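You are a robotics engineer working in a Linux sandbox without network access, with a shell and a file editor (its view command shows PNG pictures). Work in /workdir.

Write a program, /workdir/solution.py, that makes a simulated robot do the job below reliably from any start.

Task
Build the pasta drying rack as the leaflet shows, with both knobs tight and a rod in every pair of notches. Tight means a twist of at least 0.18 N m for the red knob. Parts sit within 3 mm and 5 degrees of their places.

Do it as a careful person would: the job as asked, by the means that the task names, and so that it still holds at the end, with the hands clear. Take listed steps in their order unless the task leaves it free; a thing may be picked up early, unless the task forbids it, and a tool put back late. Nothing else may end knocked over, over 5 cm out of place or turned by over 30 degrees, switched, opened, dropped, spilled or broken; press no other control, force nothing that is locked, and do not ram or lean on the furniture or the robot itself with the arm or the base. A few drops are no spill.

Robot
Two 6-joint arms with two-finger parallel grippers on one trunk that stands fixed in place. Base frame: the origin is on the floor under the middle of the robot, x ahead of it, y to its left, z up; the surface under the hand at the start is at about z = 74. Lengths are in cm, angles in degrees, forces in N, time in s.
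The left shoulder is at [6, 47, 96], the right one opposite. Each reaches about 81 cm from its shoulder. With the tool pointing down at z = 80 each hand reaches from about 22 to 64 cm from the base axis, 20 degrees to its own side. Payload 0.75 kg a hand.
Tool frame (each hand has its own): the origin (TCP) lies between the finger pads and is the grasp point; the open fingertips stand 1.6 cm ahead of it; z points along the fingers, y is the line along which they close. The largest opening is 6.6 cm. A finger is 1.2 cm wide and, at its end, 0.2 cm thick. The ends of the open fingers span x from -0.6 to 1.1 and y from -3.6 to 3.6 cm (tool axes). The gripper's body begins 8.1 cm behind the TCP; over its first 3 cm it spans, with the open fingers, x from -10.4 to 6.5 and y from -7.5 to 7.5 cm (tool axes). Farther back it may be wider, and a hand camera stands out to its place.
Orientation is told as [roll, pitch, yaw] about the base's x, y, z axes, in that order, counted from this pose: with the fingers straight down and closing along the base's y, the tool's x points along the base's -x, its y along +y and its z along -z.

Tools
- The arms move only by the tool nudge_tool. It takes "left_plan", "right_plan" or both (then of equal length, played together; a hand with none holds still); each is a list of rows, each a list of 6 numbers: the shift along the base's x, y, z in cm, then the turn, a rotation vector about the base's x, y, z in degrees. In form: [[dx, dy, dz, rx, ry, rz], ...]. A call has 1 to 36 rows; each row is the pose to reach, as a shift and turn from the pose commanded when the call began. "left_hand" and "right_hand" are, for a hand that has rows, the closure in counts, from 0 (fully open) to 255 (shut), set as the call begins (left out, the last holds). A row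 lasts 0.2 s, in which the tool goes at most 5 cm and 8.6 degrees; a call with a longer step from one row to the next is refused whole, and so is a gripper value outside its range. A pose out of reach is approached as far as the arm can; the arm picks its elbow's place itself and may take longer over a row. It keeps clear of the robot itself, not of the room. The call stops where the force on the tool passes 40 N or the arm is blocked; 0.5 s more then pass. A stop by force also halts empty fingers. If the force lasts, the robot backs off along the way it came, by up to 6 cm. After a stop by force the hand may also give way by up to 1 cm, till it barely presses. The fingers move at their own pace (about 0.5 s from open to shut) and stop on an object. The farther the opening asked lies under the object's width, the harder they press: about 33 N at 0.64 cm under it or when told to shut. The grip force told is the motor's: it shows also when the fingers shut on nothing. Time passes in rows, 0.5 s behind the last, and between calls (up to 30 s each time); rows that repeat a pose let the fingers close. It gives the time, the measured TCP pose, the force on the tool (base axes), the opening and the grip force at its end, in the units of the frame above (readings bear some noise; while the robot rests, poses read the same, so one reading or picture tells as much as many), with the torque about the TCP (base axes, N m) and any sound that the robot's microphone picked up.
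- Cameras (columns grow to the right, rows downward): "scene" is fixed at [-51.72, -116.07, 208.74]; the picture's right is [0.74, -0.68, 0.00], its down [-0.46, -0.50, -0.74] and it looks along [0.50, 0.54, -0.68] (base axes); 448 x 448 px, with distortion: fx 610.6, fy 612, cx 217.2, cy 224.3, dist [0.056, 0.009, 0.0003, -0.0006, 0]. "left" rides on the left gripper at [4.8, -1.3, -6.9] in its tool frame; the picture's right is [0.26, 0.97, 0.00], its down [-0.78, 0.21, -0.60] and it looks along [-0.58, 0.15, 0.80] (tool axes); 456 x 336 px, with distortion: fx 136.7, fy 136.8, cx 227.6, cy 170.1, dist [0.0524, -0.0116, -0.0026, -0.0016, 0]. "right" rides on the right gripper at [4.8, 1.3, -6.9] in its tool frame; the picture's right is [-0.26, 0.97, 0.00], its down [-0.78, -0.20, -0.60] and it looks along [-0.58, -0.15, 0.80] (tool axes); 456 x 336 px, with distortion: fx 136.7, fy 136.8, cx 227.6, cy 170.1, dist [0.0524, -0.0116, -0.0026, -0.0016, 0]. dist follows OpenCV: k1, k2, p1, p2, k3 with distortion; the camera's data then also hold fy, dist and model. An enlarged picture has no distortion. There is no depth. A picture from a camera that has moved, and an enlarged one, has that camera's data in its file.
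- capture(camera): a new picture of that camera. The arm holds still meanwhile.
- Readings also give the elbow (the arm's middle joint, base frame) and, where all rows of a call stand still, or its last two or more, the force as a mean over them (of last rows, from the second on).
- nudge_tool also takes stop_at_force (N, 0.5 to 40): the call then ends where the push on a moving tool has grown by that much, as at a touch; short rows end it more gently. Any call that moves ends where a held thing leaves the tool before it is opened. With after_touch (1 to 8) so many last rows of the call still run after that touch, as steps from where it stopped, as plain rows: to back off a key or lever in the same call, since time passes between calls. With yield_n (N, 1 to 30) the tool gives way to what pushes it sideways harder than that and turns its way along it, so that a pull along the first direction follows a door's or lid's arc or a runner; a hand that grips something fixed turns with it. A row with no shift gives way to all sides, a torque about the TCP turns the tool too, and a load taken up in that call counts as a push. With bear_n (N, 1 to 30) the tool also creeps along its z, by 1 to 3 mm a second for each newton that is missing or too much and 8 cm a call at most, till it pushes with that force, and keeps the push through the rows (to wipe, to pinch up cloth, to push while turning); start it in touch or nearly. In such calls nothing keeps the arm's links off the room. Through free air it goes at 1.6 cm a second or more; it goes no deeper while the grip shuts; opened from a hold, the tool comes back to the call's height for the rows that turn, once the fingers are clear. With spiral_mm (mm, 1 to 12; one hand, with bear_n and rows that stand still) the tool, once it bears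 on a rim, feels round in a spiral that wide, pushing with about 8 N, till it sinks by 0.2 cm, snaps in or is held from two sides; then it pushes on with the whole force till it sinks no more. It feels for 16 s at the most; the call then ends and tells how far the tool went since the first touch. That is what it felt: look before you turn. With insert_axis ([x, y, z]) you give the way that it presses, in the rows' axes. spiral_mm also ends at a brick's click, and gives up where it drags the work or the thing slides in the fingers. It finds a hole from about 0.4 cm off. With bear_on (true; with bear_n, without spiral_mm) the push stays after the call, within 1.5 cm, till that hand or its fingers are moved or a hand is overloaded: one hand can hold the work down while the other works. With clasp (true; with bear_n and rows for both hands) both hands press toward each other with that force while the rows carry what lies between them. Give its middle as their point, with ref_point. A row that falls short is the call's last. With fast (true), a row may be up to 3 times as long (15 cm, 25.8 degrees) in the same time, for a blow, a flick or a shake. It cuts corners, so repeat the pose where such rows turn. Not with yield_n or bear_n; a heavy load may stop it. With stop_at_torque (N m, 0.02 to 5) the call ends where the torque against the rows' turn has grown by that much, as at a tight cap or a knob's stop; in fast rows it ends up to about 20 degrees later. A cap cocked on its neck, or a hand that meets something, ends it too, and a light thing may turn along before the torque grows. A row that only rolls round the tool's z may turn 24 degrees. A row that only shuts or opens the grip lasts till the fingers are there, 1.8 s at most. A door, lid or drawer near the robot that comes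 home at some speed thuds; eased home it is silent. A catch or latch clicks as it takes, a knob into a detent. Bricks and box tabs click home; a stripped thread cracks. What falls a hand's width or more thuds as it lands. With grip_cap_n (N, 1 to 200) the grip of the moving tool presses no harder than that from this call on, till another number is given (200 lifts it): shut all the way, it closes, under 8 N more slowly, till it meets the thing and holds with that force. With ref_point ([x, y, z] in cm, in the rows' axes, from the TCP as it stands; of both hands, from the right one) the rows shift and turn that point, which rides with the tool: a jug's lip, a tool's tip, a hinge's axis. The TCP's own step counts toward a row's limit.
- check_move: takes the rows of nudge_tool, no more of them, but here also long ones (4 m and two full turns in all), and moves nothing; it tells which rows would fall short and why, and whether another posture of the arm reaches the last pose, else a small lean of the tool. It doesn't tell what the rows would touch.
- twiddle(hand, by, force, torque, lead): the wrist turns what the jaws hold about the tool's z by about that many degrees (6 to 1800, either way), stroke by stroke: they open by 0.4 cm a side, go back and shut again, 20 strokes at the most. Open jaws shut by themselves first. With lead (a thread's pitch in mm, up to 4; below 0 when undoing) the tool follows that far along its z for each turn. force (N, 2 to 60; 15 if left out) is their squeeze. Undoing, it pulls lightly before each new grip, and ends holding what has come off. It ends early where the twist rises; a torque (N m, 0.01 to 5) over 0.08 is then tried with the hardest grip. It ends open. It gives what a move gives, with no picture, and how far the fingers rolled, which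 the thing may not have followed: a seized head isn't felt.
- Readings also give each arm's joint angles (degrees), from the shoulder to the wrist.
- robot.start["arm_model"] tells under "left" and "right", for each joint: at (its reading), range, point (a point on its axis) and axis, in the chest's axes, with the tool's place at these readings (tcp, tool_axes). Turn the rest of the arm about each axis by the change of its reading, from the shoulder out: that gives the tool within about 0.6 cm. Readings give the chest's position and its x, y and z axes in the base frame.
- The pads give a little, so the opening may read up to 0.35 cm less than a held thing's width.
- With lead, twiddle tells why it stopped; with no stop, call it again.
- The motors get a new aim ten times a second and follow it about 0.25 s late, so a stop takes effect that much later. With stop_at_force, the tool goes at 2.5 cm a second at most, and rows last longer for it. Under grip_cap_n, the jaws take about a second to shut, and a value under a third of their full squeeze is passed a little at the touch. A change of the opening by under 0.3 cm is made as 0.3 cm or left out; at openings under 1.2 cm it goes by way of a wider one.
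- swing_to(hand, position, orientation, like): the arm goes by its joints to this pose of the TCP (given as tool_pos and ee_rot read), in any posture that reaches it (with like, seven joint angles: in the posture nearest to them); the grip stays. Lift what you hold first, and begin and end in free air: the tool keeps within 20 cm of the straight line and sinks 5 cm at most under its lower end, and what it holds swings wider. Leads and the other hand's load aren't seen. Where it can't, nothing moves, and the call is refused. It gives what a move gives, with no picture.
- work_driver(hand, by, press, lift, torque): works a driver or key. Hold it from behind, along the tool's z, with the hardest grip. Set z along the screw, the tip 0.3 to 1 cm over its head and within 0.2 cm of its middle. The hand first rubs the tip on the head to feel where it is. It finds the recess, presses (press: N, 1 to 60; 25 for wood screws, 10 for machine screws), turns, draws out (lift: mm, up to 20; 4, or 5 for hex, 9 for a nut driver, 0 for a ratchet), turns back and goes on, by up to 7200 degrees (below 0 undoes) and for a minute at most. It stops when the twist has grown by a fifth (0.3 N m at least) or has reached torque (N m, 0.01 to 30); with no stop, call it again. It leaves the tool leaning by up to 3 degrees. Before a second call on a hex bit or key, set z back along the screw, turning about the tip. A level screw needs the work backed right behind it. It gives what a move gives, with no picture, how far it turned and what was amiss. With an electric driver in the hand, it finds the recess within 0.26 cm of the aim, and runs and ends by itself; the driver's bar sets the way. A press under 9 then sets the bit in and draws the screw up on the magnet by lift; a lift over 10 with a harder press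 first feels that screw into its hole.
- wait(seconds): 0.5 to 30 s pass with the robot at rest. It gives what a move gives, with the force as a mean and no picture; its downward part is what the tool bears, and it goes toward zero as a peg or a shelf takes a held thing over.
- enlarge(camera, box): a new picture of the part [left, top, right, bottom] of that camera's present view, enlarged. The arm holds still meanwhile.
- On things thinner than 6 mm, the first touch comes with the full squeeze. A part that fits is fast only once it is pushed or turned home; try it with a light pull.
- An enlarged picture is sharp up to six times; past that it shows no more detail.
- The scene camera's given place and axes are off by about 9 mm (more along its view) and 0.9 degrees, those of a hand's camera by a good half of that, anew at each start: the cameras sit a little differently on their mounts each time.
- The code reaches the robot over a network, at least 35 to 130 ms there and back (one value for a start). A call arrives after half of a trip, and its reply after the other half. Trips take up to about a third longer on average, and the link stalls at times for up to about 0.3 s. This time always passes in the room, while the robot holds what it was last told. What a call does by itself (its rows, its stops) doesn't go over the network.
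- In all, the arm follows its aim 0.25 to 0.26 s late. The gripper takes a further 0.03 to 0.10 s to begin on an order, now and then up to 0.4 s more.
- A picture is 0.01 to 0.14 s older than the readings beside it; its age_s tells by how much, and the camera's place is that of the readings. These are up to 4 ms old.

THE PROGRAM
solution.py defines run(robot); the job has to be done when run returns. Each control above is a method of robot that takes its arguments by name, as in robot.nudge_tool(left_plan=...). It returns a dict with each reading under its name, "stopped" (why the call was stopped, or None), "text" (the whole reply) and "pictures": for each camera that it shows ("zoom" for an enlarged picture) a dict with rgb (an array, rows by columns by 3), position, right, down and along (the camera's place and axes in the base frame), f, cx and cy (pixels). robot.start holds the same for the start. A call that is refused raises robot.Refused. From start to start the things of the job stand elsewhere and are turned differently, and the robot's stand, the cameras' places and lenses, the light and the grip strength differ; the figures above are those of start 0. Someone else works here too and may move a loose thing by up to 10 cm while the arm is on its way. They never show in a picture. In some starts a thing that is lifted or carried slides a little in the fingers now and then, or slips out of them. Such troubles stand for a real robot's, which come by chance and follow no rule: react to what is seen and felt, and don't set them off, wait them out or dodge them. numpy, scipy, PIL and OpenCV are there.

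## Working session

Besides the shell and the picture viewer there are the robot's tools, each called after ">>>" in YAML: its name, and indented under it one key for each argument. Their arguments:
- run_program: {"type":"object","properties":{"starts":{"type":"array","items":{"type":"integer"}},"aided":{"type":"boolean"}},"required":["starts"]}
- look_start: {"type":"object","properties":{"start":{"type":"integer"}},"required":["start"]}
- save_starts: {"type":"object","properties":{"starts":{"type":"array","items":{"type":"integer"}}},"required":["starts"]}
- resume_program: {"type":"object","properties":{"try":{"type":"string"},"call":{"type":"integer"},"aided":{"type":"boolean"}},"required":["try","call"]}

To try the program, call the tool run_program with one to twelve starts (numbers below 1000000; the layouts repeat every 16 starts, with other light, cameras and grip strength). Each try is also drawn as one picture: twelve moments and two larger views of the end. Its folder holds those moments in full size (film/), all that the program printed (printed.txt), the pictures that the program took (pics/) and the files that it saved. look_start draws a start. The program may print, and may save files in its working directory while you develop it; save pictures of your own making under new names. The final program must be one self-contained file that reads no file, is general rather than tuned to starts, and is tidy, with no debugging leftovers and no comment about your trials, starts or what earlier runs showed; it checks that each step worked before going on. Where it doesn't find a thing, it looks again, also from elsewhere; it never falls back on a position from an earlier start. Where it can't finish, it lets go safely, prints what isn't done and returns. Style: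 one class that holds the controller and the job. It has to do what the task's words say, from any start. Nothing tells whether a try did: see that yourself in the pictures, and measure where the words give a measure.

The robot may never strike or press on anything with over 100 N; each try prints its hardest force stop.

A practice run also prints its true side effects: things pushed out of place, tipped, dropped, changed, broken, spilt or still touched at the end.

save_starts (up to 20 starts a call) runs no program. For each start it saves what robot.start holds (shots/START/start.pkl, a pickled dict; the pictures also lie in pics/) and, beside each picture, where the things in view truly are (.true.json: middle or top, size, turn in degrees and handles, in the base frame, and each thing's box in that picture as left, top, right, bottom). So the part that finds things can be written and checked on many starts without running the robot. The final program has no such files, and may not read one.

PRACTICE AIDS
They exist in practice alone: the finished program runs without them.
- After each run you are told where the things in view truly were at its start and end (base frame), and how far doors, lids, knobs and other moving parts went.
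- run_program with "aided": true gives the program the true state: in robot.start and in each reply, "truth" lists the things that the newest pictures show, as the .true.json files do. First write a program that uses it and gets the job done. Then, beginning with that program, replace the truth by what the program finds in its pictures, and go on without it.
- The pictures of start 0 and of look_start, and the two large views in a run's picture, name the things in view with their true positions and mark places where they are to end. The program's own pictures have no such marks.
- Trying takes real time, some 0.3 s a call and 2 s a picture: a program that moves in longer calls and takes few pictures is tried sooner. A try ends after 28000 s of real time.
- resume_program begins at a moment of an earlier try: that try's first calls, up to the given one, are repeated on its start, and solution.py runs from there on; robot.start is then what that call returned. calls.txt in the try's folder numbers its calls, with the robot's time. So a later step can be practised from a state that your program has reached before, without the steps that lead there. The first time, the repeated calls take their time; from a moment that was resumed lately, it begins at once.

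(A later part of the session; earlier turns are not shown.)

```bash
cd /workdir; cat src/k_job.py
```

```text
    # ------------------------------------------------------------------ fitting the parts

    def target(self, seat):
        """Where a seat truly is, by the measured poses of the parts that it rests on."""
        poses = [self.where(on.part) @ invert(on.pose) @ seat.pose for on in seat.on]
        if len(poses) == 1:
            return poses[0]
        a, b = (poses[0] @ shift(z=SOCKET_X))[:3, 3], (poses[1] @ shift(z=-SOCKET_X))[:3, 3]
        pose = advance(poses[0], np.r_[(a + b) / 2 - poses[0][:3, 3], np.cross(poses[0][:3, 2], (a - b) / np.linalg.norm(a - b))])
        return pose @ shift(z=(invert(pose) @ self.where(self.base) @ seat.pose)[2, 3] / 2)

    def misfit(self, seat):
        """How far a seat's part is from its place."""
        marks = np.array(FITTING[seat.kind].marks)
        return np.linalg.norm(carry(self.where(seat.part), marks) - carry(self.target(seat), marks), axis=1).max()

    def look_at_rack(self, view):
        """Measures the rack's frame in a picture. Tells for each of its parts whether it showed."""
        moves = [(self.base, (0.04, 0.04, 0.003), (0.03, 0.03, 0.15), None)]
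        for seat in self.seats[:5]:
            if seat.part:
                moves.append((seat.part, 0.005, (0.1, 0.1, 0.3) if seat.kind == "upright" else 0.05, self.where(seat.part)))
        return {move[0].name: seen for move, seen in zip(moves, self.follow(view, moves))}

    def look_at_part(self, view, part):
        """Measures a part in its seat. Tells whether it showed there."""
        return self.track(view, part, *SEATED[part.kind], self.where(part))

    def look_at_seat(self, seat):
        """Measures the held part and what it is to rest on, in one picture."""
        seen = self.look_at_rack(self.in_hand(self.right))
        if True not in seen.values() or all(seen[on.part.name] is False for on in seat.on):
            raise RuntimeError(f"{seat.on[0].part.name} is not where it was")
        if not self.holds_well(self.right):
            raise RuntimeError(f"{self.right.load.name} has slid in the fingers")

    def hover(self, seat, height, offset=(0, 0, 0)):
        """The tool's pose with the held part some height over its seat."""
        return shift(*seat.aim_off + (0, 0, height)) @ self.target(seat) @ invert(self.right.load.pose) @ shift(*offset)

    def height(self, seat):
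        """How high the held part is over its seat."""
        return gap(self.hover(seat, 0), self.where(self.right))[2]

    def push(self, arm, point, force):
        """Presses down with a force at a point of the tool, then eases off."""
        aim = arm.aim
        lead = self.give(arm, arm.joints, point, (0, 0, -force))
        if force and self.play(arm, [aim + lead * share for share in (0.33, 0.67, 1, 1)]):
            self.play(arm, [aim])

    def line_up(self, seat):
        """Brings the held part just over its seat. Returns its leading point, in the tool's frame."""
        arm, way = self.right, FITTING[seat.kind]
        tip = carry(arm.load.pose, np.array([way.tip]))[0]
        self.settle(arm, self.hover(seat, way.entry + 0.8), tip, (0.15, 0.15, 0.3), way.degrees, 2)
        self.look_at_seat(seat)
        self.settle(arm, self.hover(seat, way.entry + 0.35), tip, (way.play, way.play, 0.22), way.degrees, 5)
        return tip

    def lower_into(self, seat):
        """Lowers the held part into its seat. Tells whether it went all the way down."""
        arm, way, tip = self.right, FITTING[seat.kind], self.line_up(seat)
        for height in (way.entry - 0.7, way.last)[way.entry < 1.5:]:
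            self.glide(arm, self.hover(seat, height), 0.25, free=False)
            if self.height(seat) > height + 0.3 and not way.force:
                self.glide(arm, self.hover(seat, height - 0.15), 0.25, free=False)
            if self.height(seat) > height + 0.4:
                self.push(arm, tip, way.force / 2)
            if self.height(seat) > height + 0.4:
                return False
        if way.force:
            self.push(arm, tip, way.force)
        else:
            self.settle(arm, self.hover(seat, way.last), tip, (way.play, way.play, 0.4), 1, 2)
        return True

    def start_thread(self, seat):
        """Sets the held knob on its stud and turns it a little. Tells whether a light pull lifts the bearer along."""
        arm, knob, bearer = self.right, self.right.load, seat.on[0].part
        self.line_up(seat)
        self.raise_by(arm, 0.3 - self.height(seat), 0.15, free=False)
        self.roll(arm, np.degrees(arm.aim[5]) + 69, 23)
        rolled = turn("z", gap(self.where(knob), self.target(seat))[5])
        self.reframe(knob, rolled)
        for _ in range(3):
            if self.height(seat) < STUD + 0.35:
                self.glide(arm, self.hover(seat, STUD + 0.6), 0.3)
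        view = self.photograph(arm)
        self.track(view, knob, (0.05, 0.006, 0.05), (0.3, 0.7, 0.12), self.where(arm))
        known, lying, fits = self.cov.copy(), bearer.pose, []
        lift = self.where(bearer)[:3, :3].T @ gap(self.hover(seat, CAUGHT), self.where(arm))[:3]
        self.loosen(bearer, (0.1, 0.1, 0.15), 1)
        for bearer.pose in (lying @ shift(*lift), lying):
            fits += filter(None, [self.sight(view, bearer)])
        self.cov, fit = known, max(fits, key=lambda each: each.quality + each.weakest, default=None)
        if fit and (invert(fit.pose) @ self.relation(knob, arm.camera)[0])[2, 3] > BEARER_TOP + STUD + 0.1:
            self.reframe(knob, invert(rolled))
            return False
        self.glide(arm, self.hover(seat, CAUGHT - 0.15), 0.3, free=False)
        self.push(arm, (0, 0, 0), FITTING["knob"].force)
        return True

    def fit_part(self, seat):
        """Puts the part in the right hand into its seat."""
        arm, part, way = self.right, self.right.load, FITTING[seat.kind]
        cost, joints, symmetry = self.placings(arm, seat.kind, self.target(seat), invert(part.pose)[None], self.obstacles(), 0.2)
        if not np.isfinite(cost[0]):
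            raise RuntimeError(f"{part.name} can't be fitted as it is held")
        self.reframe(part, invert(symmetry[0]))
        self.withdraw(self.left)
        self.travel(arm, joints[0])
        for beyond in BEYOND if seat.kind == "upright" else np.zeros(4):
            sight = (self.target(seat) - self.where(arm.camera))[:3, 3] * (1, 1, 0)
            seat.aim_off = beyond * sight / np.linalg.norm(sight)
            views = [self.hover(seat, way.entry + 1.2, np.multiply(way.view, (1, side, 1))) for side in (1, -1)]
            self.glide(arm, min(views, key=lambda pose: np.linalg.norm(pose[:3, 3] - SHOULDER["right"])))
            self.look_at_seat(seat)
            if self.start_thread(seat) if seat.kind == "knob" else self.lower_into(seat):
                break
            self.raise_by(arm, way.entry + 1)
        else:
            raise RuntimeError(f"{part.name} does not go in")
        support = seat.on[0].part
        self.put(part, support, invert(self.where(support)) @ self.target(seat) @ shift(z=CAUGHT * (seat.kind == "knob")), 0.02, 0.05)
        seat.part, part.seat, arm.load = part, seat, None

    def regrip(self, seat):
        """Winds the open hand back round a knob and grips it again. Returns how high the knob stands over its bearer."""
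        arm, knob = self.right, seat.part
        self.set_fingers(arm, 4.0)
        self.roll(arm, -STROKE, 23)
        view = self.photograph(arm)
        self.look_at_rack(view)
        if not self.look_at_part(view, knob) or np.linalg.norm(gap(self.target(seat), self.where(knob))[:2]) > 0.35:
            raise RuntimeError(f"{knob.name} is not on its stud")
        self.reframe(knob, turn("z", gap(self.where(knob), self.where(arm) @ TOOL_DOWN)[5]))
        self.settle(arm, self.where(knob) @ shift(z=1.95) @ TOOL_DOWN, (0, 0, 1), (0.1, 0.1, 0.25), 1.2, 3)
        self.set_fingers(arm, 0)
        return gap(self.target(seat), self.where(knob))[2]

    def wring(self, friction):
        """Turns a gripped knob on by a few small steps. Returns the twist felt beyond the friction."""
        arm, twists = self.right, []
        while len(twists) < 5 and max(twists, default=0) < TWIST_AIM:
            self.roll(arm, np.degrees(arm.aim[5]) + 3.5, 4)
            twists.append(arm.twist - friction)
        return max(twists) if max(twists) > TWIST_AIM else np.mean(sorted(twists)[-3:])

    def tighten(self, seat):
        """Screws a knob down stroke by stroke until the wrist feels the twist asked for, then turns its bearer square again."""
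        arm, bearer, down, frictions, twists = self.right, seat.on[0], False, [0.04], [0]
        if arm.gripping:
            self.roll(arm, STROKE, 23, stop_at_torque=0.12)
        else:
            joints = self.placings(arm, "knob", self.target(seat), self.grasps["knob"].poses[:1], self.obstacles(seat.part))[1]
            self.travel(arm, joints[0], 4.0)
        for _ in range(20):
            height = self.regrip(seat)
            if max(twists) > TWIST_AIM or len(twists) > 3 and max(twists) > TWIST_ASKED:
                skew = np.degrees(gap(self.where(self.base) @ bearer.pose, self.where(bearer.part))[5])
                self.roll(arm, np.degrees(arm.aim[5]) + np.clip(skew + 0.2, -3, 0), 3)
                return
            if down and height < 0.25:
                twist = self.wring(np.median(frictions).clip(0, 0.15))
                if twist > 0.08:
                    twists.append(twist)
                    continue
            down = not self.roll(arm, STROKE, 23 if height > 0.15 else 12, stop_at_torque=0.12)
            if height > 0.15 and not down:
                frictions.append(arm.twist)
            down = down or height < 0.08
        raise RuntimeError(f"{seat.part.name} does not get tight")

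    def fill(self, seat):
        """Fetches the handiest part of a seat's kind, fits it, lets go and sees that it sits."""
        def effort(part):
            self.level(part)
            if part.parent in self.arms or self.middle(part)[2] > TABLE_Z + 3:
                return -1 - (part.parent in self.arms)
            return min(self.pickings(arm, part.kind, self.where(part), self.obstacles(part)).min() for arm in self.arms)

        if not seat.part:
            loose = [part for part in self.parts if part.kind == seat.kind and not part.seat and not part.lost]
            if not loose:
                raise RuntimeError(f"no loose {seat.kind} is in sight")
            part = min(loose, key=effort)
            self.fetch(part, self.wanted(seat, self.target(seat), self.obstacles(part)), self.where(self.base))
            self.fit_part(seat)
        if seat.kind == "knob":
            self.tighten(seat)
        seat.done = True
        if self.right.gripping:
            self.release(self.right)
            view = self.photograph(self.right)
            self.loosen(seat.part, *SEATED[seat.kind], self.where(seat.part))
            self.look_at_rack(view)
            if self.look_at_part(view, seat.part) is False or self.misfit(seat) > MISFIT:
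                raise RuntimeError(f"{seat.part.name} seems not to sit")

    def inspect(self):
        """Looks the rack over from above, and empties the seats whose parts are gone or don't sit."""
        filled = [seat for seat in self.seats if seat.part]
        top = self.where(self.base) @ shift(z=BASE_TOP + (POST_LENGTH + 2) * (len(filled) > 1))
        looks = []
        for x, yaw in ((SOCKET_X - 2, 60), (2 - SOCKET_X, -60)):
            view = self.look_over((top @ shift(x))[:3, 3], 10, yaw)
            looks.append(self.look_at_rack(view))
            looks[-1].update({seat.part.name: self.look_at_part(view, seat.part) for seat in filled if seat.kind in ("knob", "rod")})
        if not any(True in look.values() for look in looks):
            raise RuntimeError("the rack is not where it was")
        for seat in filled[::-1]:
            part, seen = seat.part, [look[seat.part.name] for look in looks]
            gone = False in seen and True not in seen
            fast = seat.kind == "knob" and seat.done or any(on is seat for other in self.seats if other.part for on in other.on)
            if not fast and (gone or self.misfit(seat) > MISFIT + STUD * (seat.kind == "knob")):
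                self.attach(part, None)
                seat.part, seat.done, part.seat, part.lost, part.fallen = None, False, None, gone, gone

    # ------------------------------------------------------------------ the job

    def recover(self):
        """After a setback: frees the hands, and looks anew for the base, the loose parts and those in their seats."""
        for arm in self.arms:
            if arm.gripping and not arm.load:
                self.release(arm)
        for arm in self.arms:
            self.withdraw(arm)
        views = self.survey(offset=(0, 0, 4, -3)[self.stalls % 4])
        if self.table is not None:
            self.find_base(views)
        if any(seat.part for seat in self.seats):
            self.inspect()
        self.take_stock(views)
        for part in self.parts:
            if part.fallen and not part.lost and part.parent is None and part.kind in TUMBLED:
                self.identify(part, part.spot, [self.look_over(self.middle(part), 7)])
        for arm in self.arms:
            if arm.load and self.stalls > 1:
                self.lay_aside(arm, self.where(self.base))

    def assemble(self):
        """Does what is left of the leaflet's steps, and checks the whole."""
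        if not self.seats[1].part:
            self.prepare_site()
        for seat in self.seats:
            if not seat.done:
                self.fill(seat)
        self.inspect()
        if not all(seat.done for seat in self.seats):
            raise RuntimeError("a part has left its seat")

    def attempt(self, *steps):
        """Runs steps until one meets a setback. Tells whether all went through."""
        try:
            for step in steps:
                step()
            return True
        except (RuntimeError, ValueError, self.robot.Refused) as setback:
            print(f"Setback: {setback}")
            return False

    def clear_hands(self):
        for arm in self.arms:
            if arm.load:
                self.attempt(lambda: self.lay_aside(arm, self.where(self.base)))
            if arm.gripping and not arm.load:
                self.release(arm)
        for arm in self.arms:
            self.attempt(lambda: self.withdraw(arm))

    def carry_on(self, steps):
        """Runs steps, and after each setback recovers and assembles on, for as long as the rack keeps growing."""
        furthest = 0
        while self.stalls < 8 and not self.attempt(*steps):
            done, steps = sum(seat.done for seat in self.seats), [self.recover, self.assemble]
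            self.stalls, furthest = 1 + self.stalls * (done <= furthest), max(done, furthest)
        self.clear_hands()

    def build(self):
        for arm in self.arms:
            self.anchor(arm)
        self.attempt(lambda: self.take_stock(self.survey()))
        self.carry_on([self.recover] * any(part.lost for part in self.parts) + [self.assemble])
        missing = [seat.kind for seat in self.seats if not seat.done]
        print(f"Not done: {', '.join(missing)}" if missing else "The rack is built.")


def run(robot):
    RackBuilder(robot).build()
```

```bash
cd /workdir; cat src/c_vision.py; cat dev/dbg.py dev/wrap.py dev/res.sh dev/lg.sh dev/ctx.sh
```

```text
    # ------------------------------------------------------------------ fitting models to pictures

    @staticmethod
    def project(view, points):
        return points[..., :2] / np.maximum(points[..., 2:], 0.3) * view.focal + view.centre

    @staticmethod
    def rays(view, pixels):
        return np.c_[(pixels - view.centre) / view.focal, np.ones(len(pixels))]

    @staticmethod
    def tints(image):
        """For a sample of pixels: the logarithms of red and of blue over green, and the brightness."""
        colours = cv2.blur(image.astype(np.float32), (3, 3))[::3, ::3].reshape(-1, 3) + 4
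        return np.c_[np.log(colours[:, [0, 2]] / colours[:, [1]]), colours.mean(1)]

    @staticmethod
    def likeness(colours, green):
        """How much colours look like each material, given the table's colour in this camera."""
        colours = np.maximum(colours, 0) + 4
        u = np.log(colours[..., 0] / colours[..., 1]) - green[0] - 0.27
        v = np.log(colours[..., 2] / colours[..., 1]) - green[1] - 0.15
        light = np.log(colours.sum(-1) / 3 / green[2])
        redness = u + 0.55 * v
        red = ramp(redness, 0.38, 0.5)
        grey = ramp(np.abs(u), 0.16, 0.09) * ramp(v, -0.2, -0.12)
        black = grey * ramp(light, -0.3, -0.55)
        pine = ramp(u, -0.04, 0.04) * ramp(v, -0.09, -0.17) * ramp(redness, 0.1, 0.02)
        walnut = ramp(u, 0.02, 0.1) * ramp(redness, -0.02, 0.06) * ramp(light, 0.35, 0.1)
        walnut = np.maximum(walnut, ramp(light, -0.65, -0.9) * ramp(u, -0.2, -0.08)) * (1 - red)
        return np.stack([pine, walnut, red, grey * ramp(light, -0.6, -0.3), black, np.ones_like(u),
                         ramp(u, -0.06, -0.16)], -1)

    @staticmethod
    def cast(things, rays):
        """Depth, material and face normal of what each camera ray meets first."""
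        depth, material, normal = np.full(len(rays), 1e3), np.full(len(rays), ANY), np.zeros((len(rays), 3))

        def note(index, distance, hit, stuff, face):
            hit = hit & (distance > 0) & (distance < depth[index])
            depth[index[hit]] = distance[hit]
            material[index[hit]] = np.broadcast_to(stuff, hit.shape)[hit]
            normal[index[hit]] = np.broadcast_to(face, hit.shape + (3,))[hit]

        for shape, pose in things:
            origin, way = -pose[:3, 3] @ pose[:3, :3], rays @ pose[:3, :3] + 1e-9
            a, b = (shape.low - origin) / way, (shape.high - origin) / way
            index = np.flatnonzero(np.maximum(np.minimum(a, b).max(1), 0) < np.maximum(a, b).min(1))
            way = way[index]
            if not len(index):
                continue
            if len(shape.materials):
                slope = (way @ shape.normals.T).reshape(len(way), -1, 6)
                reach = (shape.offsets - shape.normals @ origin).reshape(-1, 6) / slope
                entries = np.where(slope < 0, reach, -1e9)
                entry = entries.max(2)
                entry[(entry > np.where(slope > 0, reach, 1e9).min(2)) | (entry < 0)] = 1e4
                rows, first = np.arange(len(way)), entry.argmin(1)
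                face = shape.normals[6 * first + entries[rows, first].argmax(1)] @ pose[:3, :3].T
                note(index, entry[rows, first], True, shape.materials[first], face)
            for (z0, r0), (z1, r1) in zip(shape.profile, shape.profile[1:]):
                taper = (r1 - r0) / (z1 - z0)
                radius, growth = r0 + taper * (origin[2] - z0), taper * way[:, 2]
                square, along = (way[:, :2] ** 2).sum(1) - growth ** 2, way[:, :2] @ origin[:2] - radius * growth
                chord = along ** 2 - square * (origin[:2] @ origin[:2] - radius ** 2)
                entry = (-along - np.sqrt(np.maximum(chord, 0))) / square
                z = origin[2] + entry * way[:, 2]
                note(index, entry, (chord > 0) & (z > z0) & (z < z1), shape.material, -taper * pose[:3, 2])
            for (z, radius), side in zip([*shape.profile[:1], *shape.profile[-1:]], (-2, 2)):
                entry = (z - origin[2]) / way[:, 2]
                hit = np.linalg.norm(origin[:2] + entry[:, None] * way[:, :2], axis=1) < radius
                note(index, entry, hit, shape.material, side * pose[:3, 2])
        return depth, material, normal

    @staticmethod
    def outline(shape, pose):
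        """Points on a shape's edges and on the contours of its round pieces, with their tangents."""
        eye = -pose[:3, 3] @ pose[:3, :3]
        curves = []
        for z, radius in shape.profile:
            angle = np.arange(0, 2 * np.pi, 0.1 / radius)
            curves.append(np.c_[radius * np.cos(angle), radius * np.sin(angle), np.full(len(angle), z)])
        for (z0, r0), (z1, r1) in zip(shape.profile, shape.profile[1:]):
            z, taper = np.arange(z0 + 0.04, z1, 0.09), (r1 - r0) / (z1 - z0)
            grazing = (r0 + taper * (eye[2] - z0)) / np.hypot(*eye[:2])
            for side in (-1, 1) if abs(grazing) < 1 else ():
                angle = np.arctan2(eye[1], eye[0]) + side * np.arccos(grazing)
                curves.append(np.c_[np.outer(r0 + taper * (z - z0), (np.cos(angle), np.sin(angle))), z])
        curves = [curve for curve in curves if len(curve) > 2]
        return (np.vstack([shape.points] + curves),
                np.vstack([shape.steps] + [np.gradient(curve, axis=0) for curve in curves]))

    def visible_edges(self, view, shape, pose, others):
        """Evenly spread edge points that should show in the picture, and the materials beside them."""
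        points, steps = self.outline(shape, pose)
        seen = carry(pose, points)
        pixels = self.project(view, seen)
        tangent = self.project(view, carry(pose, points + steps)) - pixels
        length = np.linalg.norm(tangent, axis=1)
        keep = np.flatnonzero((seen[:, 2] > 1.5) & (pixels > 3).all(1) & (pixels < view.size - 4).all(1)
                              & (length * seen[:, 2] > 0.015 * view.focal))
        spacing = np.clip(length[keep].sum() / 900, 2.5, 7)
        keep = keep[np.diff(np.cumsum(length[keep]) // spacing, prepend=-1) > 0]
        pixels, tangent, distance = pixels[keep], tangent[keep] / length[keep, None], seen[keep, 2]
        normal = tangent[:, ::-1] * (-1, 1)
        probes = np.vstack([pixels + side * normal for side in (-0.1, 0.1, -2.0, 2.0)])
        depth, material, face = [a.reshape((4, len(keep)) + a.shape[1:])
                                 for a in self.cast([(shape, pose)] + others, self.rays(view, probes))]

        def bends(i, j):
            return np.abs(face[i] - face[j]).sum(1) > 0.5

        border = material[0] != material[1]
        crease = (bends(0, 1) | (np.abs(depth[0] - depth[1]) > 0.3)) & ~bends(0, 2) & ~bends(1, 3)
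        good = ((np.abs(depth[:2].min(0) - distance) < 0.15 + 0.012 * distance) & (border | crease)
                & (material[0] == material[2]) & (material[1] == material[3]))
        if BLACK not in shape.materials:
            good &= (material != BLACK).all(0)
        return SimpleNamespace(index=keep[good], points=points[keep[good]], pixels=pixels[good], normal=normal[good],
                               tangent=tangent[good], sides=material[:2, good], border=border[good],
                               outward=(np.sign(depth[3] - depth[2]) * border * view.focal / distance)[good])

    def match_edges(self, view, edges, reach):
        """Adds to each edge point its likeliest places along its normal, within `reach` pixels."""
        offsets = np.arange(-reach - 3, reach + 3.01, 0.5)
        line = edges.pixels[:, None] + offsets[:, None] * edges.normal[:, None]
        colours = sum(cv2.remap(view.image, (line + side * edges.tangent[:, None]).astype(np.float32), None,
                                cv2.INTER_LINEAR, borderMode=cv2.BORDER_REPLICATE) for side in (-1.2, 0, 1.2)) / 3
        like, rows = self.likeness(colours, view.green), np.arange(len(line))
        before, after = like[rows, :, edges.sides[0]], like[rows, :, edges.sides[1]]
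        before, after = [np.where((side == ANY)[:, None], 1 - 0.85 * other, own)
                         for side, own, other in zip(edges.sides, (before, after), (after, before))]
        agreement = (0.5 * (before[:, :-12] + before[:, 2:-10]) + 0.03) * (0.5 * (after[:, 12:] + after[:, 10:-2]) + 0.03)
        slope = np.linalg.norm(colours[:, 2:] - colours[:, :-2], axis=2)
        left, peak, right = slope[:, 4:-6], slope[:, 5:-5], slope[:, 6:-4]
        strength = np.where(edges.border[:, None], peak ** 2 / (peak ** 2 + 30), 0.5 * peak ** 2 / (peak ** 2 + 120))
        score = strength * agreement * ((peak >= left) & (peak > right))
        best = rows[:, None], np.argsort(-score, 1)[:, :4]
        fine = np.clip(0.25 * (left - right)[best] / np.minimum((left + right - 2 * peak)[best], -1e-6), -0.5, 0.5)
        edges.found = (edges.pixels * edges.normal).sum(1)[:, None] + offsets[6:-6][best[1]] + fine
        edges.score = score[best]

    def edge_errors(self, view, edges, pose, sigma):
        """Pixel error, weight and derivative by the part's own twist, for each edge point."""
        seen = carry(pose, edges.points)
        misses = edges.found - (self.project(view, seen) * edges.normal).sum(1)[:, None]
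        shares = edges.score * np.exp(-0.5 * (misses / sigma) ** 2)
        shares /= shares.sum(1, keepdims=True) + 0.15
        weight = shares.sum(1)
        slope = np.c_[edges.normal, -(edges.normal * seen[:, :2]).sum(1) / seen[:, 2]]
        slope = slope * view.focal / seen[:, 2:] @ pose[:3, :3]
        return (shares * misses).sum(1) / (weight + 1e-9), weight, np.c_[slope, np.cross(edges.points, slope)]

    def fit(self, view, shape, guess, spread, others):
        """Fits a shape whose pose in the camera is `guess` with covariance `spread`; None if out of sight."""
        pose, stiffness, reach = guess, np.linalg.inv(spread), None
        while True:
            edges = self.visible_edges(view, shape, pose, others)
            if edges.border.sum() < 10:
                return None
            if reach is None:
                self.match_edges(view, edges, 3)
                slope = self.edge_errors(view, edges, pose, 1)[2]
                reach = int(np.clip(2.5 * np.sqrt(np.percentile((slope @ spread * slope).sum(1), 80)), 5, 40))
            self.match_edges(view, edges, reach)
            for sigma in np.geomspace(max(0.6 * reach, 1), max(0.2 * reach, 0.7), 6):
                error, weight, slope = self.edge_errors(view, edges, pose, sigma)
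                pull = slope.T * weight / (2 * sigma) ** 2
                back = stiffness @ to_twist(invert(pose) @ guess)
                pose = pose @ to_pose(np.linalg.solve(pull @ slope + stiffness, pull @ error + back))
            if reach <= 3:
                break
            reach = max(3, int(reach / 2.2))
        error, weight, slope = self.edge_errors(view, edges, pose, 0.8)
        pull = slope.T * weight / 1.2 ** 2
        swell = edges.outward * weight / 1.2 ** 2  # the whole outline may look a hair thicker or thinner
        pull -= np.outer(slope.T @ swell, swell) / (swell @ edges.outward + (0.012 + 0.0007 * guess[2, 3]) ** -2)
        rim = slope[edges.border]
        weakest = eigvalsh(rim.T * weight[edges.border] @ rim + stiffness, rim.T @ rim + 2 * stiffness)[0]
        return SimpleNamespace(pose=pose, information=pull @ slope, gradient=pull @ error, edges=edges, weight=weight,
                               count=len(rim), quality=float(weight[edges.border].mean()), weakest=weakest)

import os; os.environ['OMP_NUM_THREADS']=os.environ['OPENBLAS_NUM_THREADS']='1'
import sys; sys.path[:0]=['/workdir','/workdir/dev']
from rack import *
import pickle,time,traceback
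np.set_printoptions(linewidth=220,suppress=True,precision=2)
cv2.setNumThreads(1)
def tw(t): return np.r_[t[:3],np.degrees(t[3:])]
class Dbg(RackBuilder):
    last=None; n=0; t=0; npic=0; logf=None; cur=None; truth=None
    def log(s,*a):
        if s.logf is None: s.logf=open('log.txt','a')
        print(f'[{s.n} {s.t:.0f}s]',*a,file=s.logf,flush=True)
    def call(s,tool,**k):
        s.n+=1; r=super().call(tool,**k); s.last=r if 'time' in r else s.last
        if 'time' in r: s.t=r['time']
        if r.get('truth'): s.truth=r['truth']
        extra=[l for l in r['text'].split('\n') if not l.startswith(('left_','right_','chest','time','right joints','left joints','stops so'))] if tool!='enlarge' else []
        if extra: s.log('REPLY',tool,extra)
        return r
    def flush(s):
        if s.cur is not None: cv2.imwrite(f'v{s.cur.id:03d}.jpg',s.cur.canvas[...,::-1],[1,88]); s.cur=None
    def photograph(s,arm,points=None):
        s.flush(); v=super().photograph(arm,points); s.npic+=1; v.id=s.npic; v.canvas=np.clip(255*(v.image/255)**0.8,0,255).astype(np.uint8); s.cur=v
        with open('views.pkl','ab') as fh: pickle.dump((v.id,v.arm.name,v.image.round().astype(np.uint8),v.green,v.focal,v.centre,v.joints,s.cov.astype(np.float32),[(x.pose,x.parent and x.parent.name,x.lost,getattr(x,'bias',None),getattr(x,'opening',None)) for x in s.things]),fh)
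        cv2.putText(v.canvas,f'{v.id} c{s.n}',(3,12),0,0.45,(255,255,0)); return v
    def accept(s,view,thing,f):
        before=s.relation(thing,view.arm.camera,view)[0]; ok=super().accept(view,thing,f)
        if f is not None:
            s.log('  v',view.id,thing.name,'OK' if ok else 'BAD',f'q={f.quality:.2f}/{f.weakest:.2f} n={f.count}','d',tw(to_twist(invert(before)@f.pose)))
            for q,w in zip(s.project(view,carry(f.pose,f.edges.points)),f.weight): cv2.circle(view.canvas,(int(q[0]*8),int(q[1]*8)),6,(0,255,255) if w>0.4 else (255,0,0),-1,cv2.LINE_AA,3)
            if view is not s.cur: s.flush(); s.cur=view
        return ok
    def drive(s,arm,path,*a,**k):
        t=s.t; ok=super().drive(arm,path,*a,**k)
        s.log(' drive',arm.name,len(path),f'{s.t-t:.1f}s','' if ok else 'FAILED','at',s.where(arm)[:3,3],'miss',tw(gap(s.where(arm),s.forward(arm.name,path[-1]))),'q',np.degrees(path[-1]-arm.joints-arm.bias),'F',s.last[arm.name+'_wrist_force'],'o',arm.opening)
        return ok
    def play(s,arm,aims,**k):
        a0=arm.aim; ok=super().play(arm,aims,**k)
        if not ok: s.log('PLAYFAIL from',np.degrees(a0),'at',np.degrees(arm.joints),'to',np.degrees(aims[-1]))
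        return ok
    def start_thread(s,seat):
        ok=super().start_thread(seat); s.log('THREAD',ok,tw(gap(s.target(seat),s.where(s.right.load)))); return ok
    def roll(s,arm,*a,**k):
        ok=super().roll(arm,*a,**k); s.log(' rolled',ok,round(np.degrees(arm.joints[5])),'twist',round(arm.twist,2),'o',arm.opening,'z',round(s.where(arm)[2,3],2)); return ok
    def regrip(s,seat):
        h=super().regrip(seat); s.log(' regrip',round(h,2)); return h
    def lower_into(s,seat):
        ok=super().lower_into(seat); d=(s.target(seat)-s.where(s.right.camera))[:2,3]; d/=np.linalg.norm(d)
        e=(carry(s.where(s.right.load),np.array([FITTING[seat.kind].tip]))-carry(s.target(seat),np.array([FITTING[seat.kind].tip])))[0]
        s.log('LOWERED',seat.kind,ok,tw(gap(s.target(seat),s.where(s.right.load))),'radial',np.array([e[:2]@d,e[1]*d[0]-e[0]*d[1]])); return ok
    def settle(s,arm,goal,point=FINGERTIP,*a,**k):
        ok=super().settle(arm,goal,point,*a,**k); s.log(' settled',ok,tw(gap(s.where(arm)@shift(*point),goal@shift(*point)))); return ok
    def push(s,arm,point,force):
        super().push(arm,point,force); s.log(' pushed',force,s.where(arm)[:3,3],s.last[arm.name+'_wrist_force'])
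    def fill(s,seat):
        s.log('FILL',seat.kind); super().fill(seat); s.log('FILLED',seat.part.name,f'{s.misfit(seat):.2f}',tw(gap(s.target(seat),s.where(seat.part)))); s.dump(f'f{sum(x.part is not None for x in s.seats):02d}.pkl')
    def close_on(s,arm,part,index):
        s.log('GRASP',arm.name,part.name,index); super().close_on(arm,part,index); s.log(' gripped',arm.opening)
    def lay_down(s,arm,pose,j):
        s.log('LAY',arm.name,arm.load.name,pose[:3,3]); super().lay_down(arm,pose,j)
    def slide_base(s,site):
        s.log('SLIDE',tw(to_twist(site))); super().slide_base(site); s.log('SLID',tw(gap(site,s.where(s.base))))
    def prepare_site(s):
        super().prepare_site(); s.dump('f00.pkl')
    def attempt(s,*steps):
        try:
            for st in steps: st()
            return True
        except (RuntimeError,ValueError,s.robot.Refused) as e:
            s.log('SETBACK',repr(e),[f.name for f in traceback.extract_tb(e.__traceback__) if 'rack' in f.filename]); s.dump(f'set{s.n}.pkl'); s.nset=getattr(s,'nset',0)+1
            if s.nset<5: print(s.n,e)
            return False
    def inspect(s):
        s.log('INSPECT'); super().inspect()
        for x in s.seats:
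            if x.part: s.log(' seat',x.part.name,f'{s.misfit(x):.2f}','own',tw(gap(s.target(x),s.where(x.part)))[:3],'base',tw(to_twist(invert(s.where(s.base)@x.pose)@s.where(x.part))))
        s.log('INSPECTED',sum(x.done for x in s.seats),'lost',[p.name for p in s.parts if p.lost])
    def wring(s,f):
        t=super().wring(f); s.log('WRUNG',round(t,2),'friction',round(f,2),'grip',s.last['right_grip_force']); return t
    def take_stock(s,views):
        first=s.table is None; super().take_stock(views); s.report(); s.dump('stock.pkl' if first else f'stock{s.n}.pkl')
    def rating(s,part,views):
        r=super().rating(part,views)
        if r>0.25: s.log('  rating',part.name,round(r,2),s.middle(part))
        return r
    def report(s):
        for a in s.arms: s.log(a.name,'bias',np.degrees(a.bias),'sd',np.degrees(np.sqrt(np.diag(s.cov)[a.slot])),'cam',a.camera.pose[:3,3])
        for p in s.parts:
            W=s.where(p); ax=W[:3,2 if p.kind in('rod','upright') else 0]
            s.log(p.name,'LOST' if p.lost else '',s.middle(p),round(np.degrees(np.arctan2(ax[1],ax[0])),1),'on',p.parent and p.parent.name)
    def dump(s,name,**extra):
        d={k:v for k,v in s.__dict__.items() if k not in('robot','logf','cur','shapes','grasps','last','lastfit')}; d['extra']=extra
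        pickle.dump(d,open(name,'wb')); s.log('DUMP',name,'call',s.n)
    @classmethod
    def load(c,name,robot=None):
        s=c.__new__(c); s.__dict__.update(pickle.load(open(name,'rb'))); s.robot=robot; s.shapes=s.part_shapes(); s.grasps=s.part_grasps()
        if not hasattr(s,'seats'): s.base=s.parts[0]; s.seats=s.rack_seats(); s.reserved=np.zeros(MAP_X.shape,bool)
        old=s.seats; s.seats=s.rack_seats()
        for a,c in zip(old,s.seats):
            c.part=a.part; c.done=getattr(a,'done',a.part is not None)
            if a.part: a.part.seat=c
        for p in s.parts: p.shape=s.shapes[p.kind]; p.fallen=getattr(p,'fallen',False); p.spot=getattr(p,'spot',None)
        s.stalls=getattr(s,'stalls',0)
        for a in s.arms: a.gripping=getattr(a,'gripping',False); a.usual_green=getattr(a,'usual_green',a.green)
        if robot: s.last=robot.start; s.note(robot.start)
        return s
    def scene_shot(s,name,p,half=37):
        if not hasattr(s,'scam'): s.scam={k:v for k,v in s.call('capture',camera='scene')['pictures']['scene'].items() if k!='rgb'}
        c=s.scam; d=p-np.array(c['position']); z=d@c['along']; u=c['cx']+c['f']*(d@c['right'])/z; v=c['cy']+c['f']*(d@c['down'])/z
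        im=s.call('enlarge',camera='scene',box=[int(u-half),int(v-half),int(u+half),int(v+half)])['pictures']['zoom']['rgb']; cv2.imwrite(f's_{name}.png',im[...,::-1])
    def st(s,t,seat,part): s.log(t,tw(gap(s.target(seat),s.where(part))),'F',s.last['right_wrist_force'],'M',s.last['right_moment'],'q6',round(np.degrees(s.right.joints[5]),1),'o',s.right.opening)
import sys; sys.path.insert(0,'/workdir/dev')
from dbg import *
def run(robot):
    b=Dbg(robot)
    try: b.build()
    except Exception: b.log(traceback.format_exc()); print('EXC')
    b.flush()
#!/bin/bash
# res.sh RUN pkl [steps]: solution.py that resumes from a dump
cat > /workdir/solution.py <<EOT
import sys; sys.path.insert(0,'/workdir/dev')
from dbg import *
def run(robot):
    b=Dbg.load('/workdir/runs/$1/$2',robot)
    try: b.carry_on(${3:-[b.assemble]})
    except Exception: b.log(traceback.format_exc()); print('EXC')
    b.flush()
EOT
grep "DUMP $2" /workdir/runs/$1/log.txt
#!/bin/bash
# lg.sh run_start [from-regex] [to-regex]: compact log
sed -n "/${2:-DUMP}/,/${3:-ZZZZ}/p" /workdir/runs/$1/log.txt | grep -v 'out of sight' | sed 's/  */ /g; s/ q \[[^]]*\]//; s/\[ /[/g; s/ \]/]/g' | cut -c1-${W:-150}
#!/bin/bash
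# ctx.sh run regex before after
f=/workdir/runs/$1/log.txt; n=$(grep -n -m1 "$2" $f | cut -d: -f1)
sed -n "$((n>$3?n-$3:1)),$((n+$4))p" $f | grep -v "${X:-settled\|DUMP}" | sed 's/  */ /g; s/ q \[[^]]*\]//; s/\[ /[/g; s/ \]/]/g; s/\([ []\)-0\.\([] ]\)/\10\2/g; s/\([ []\)-0\.\([] ]\)/\10\2/g' | cut -c1-${W:-140}
```

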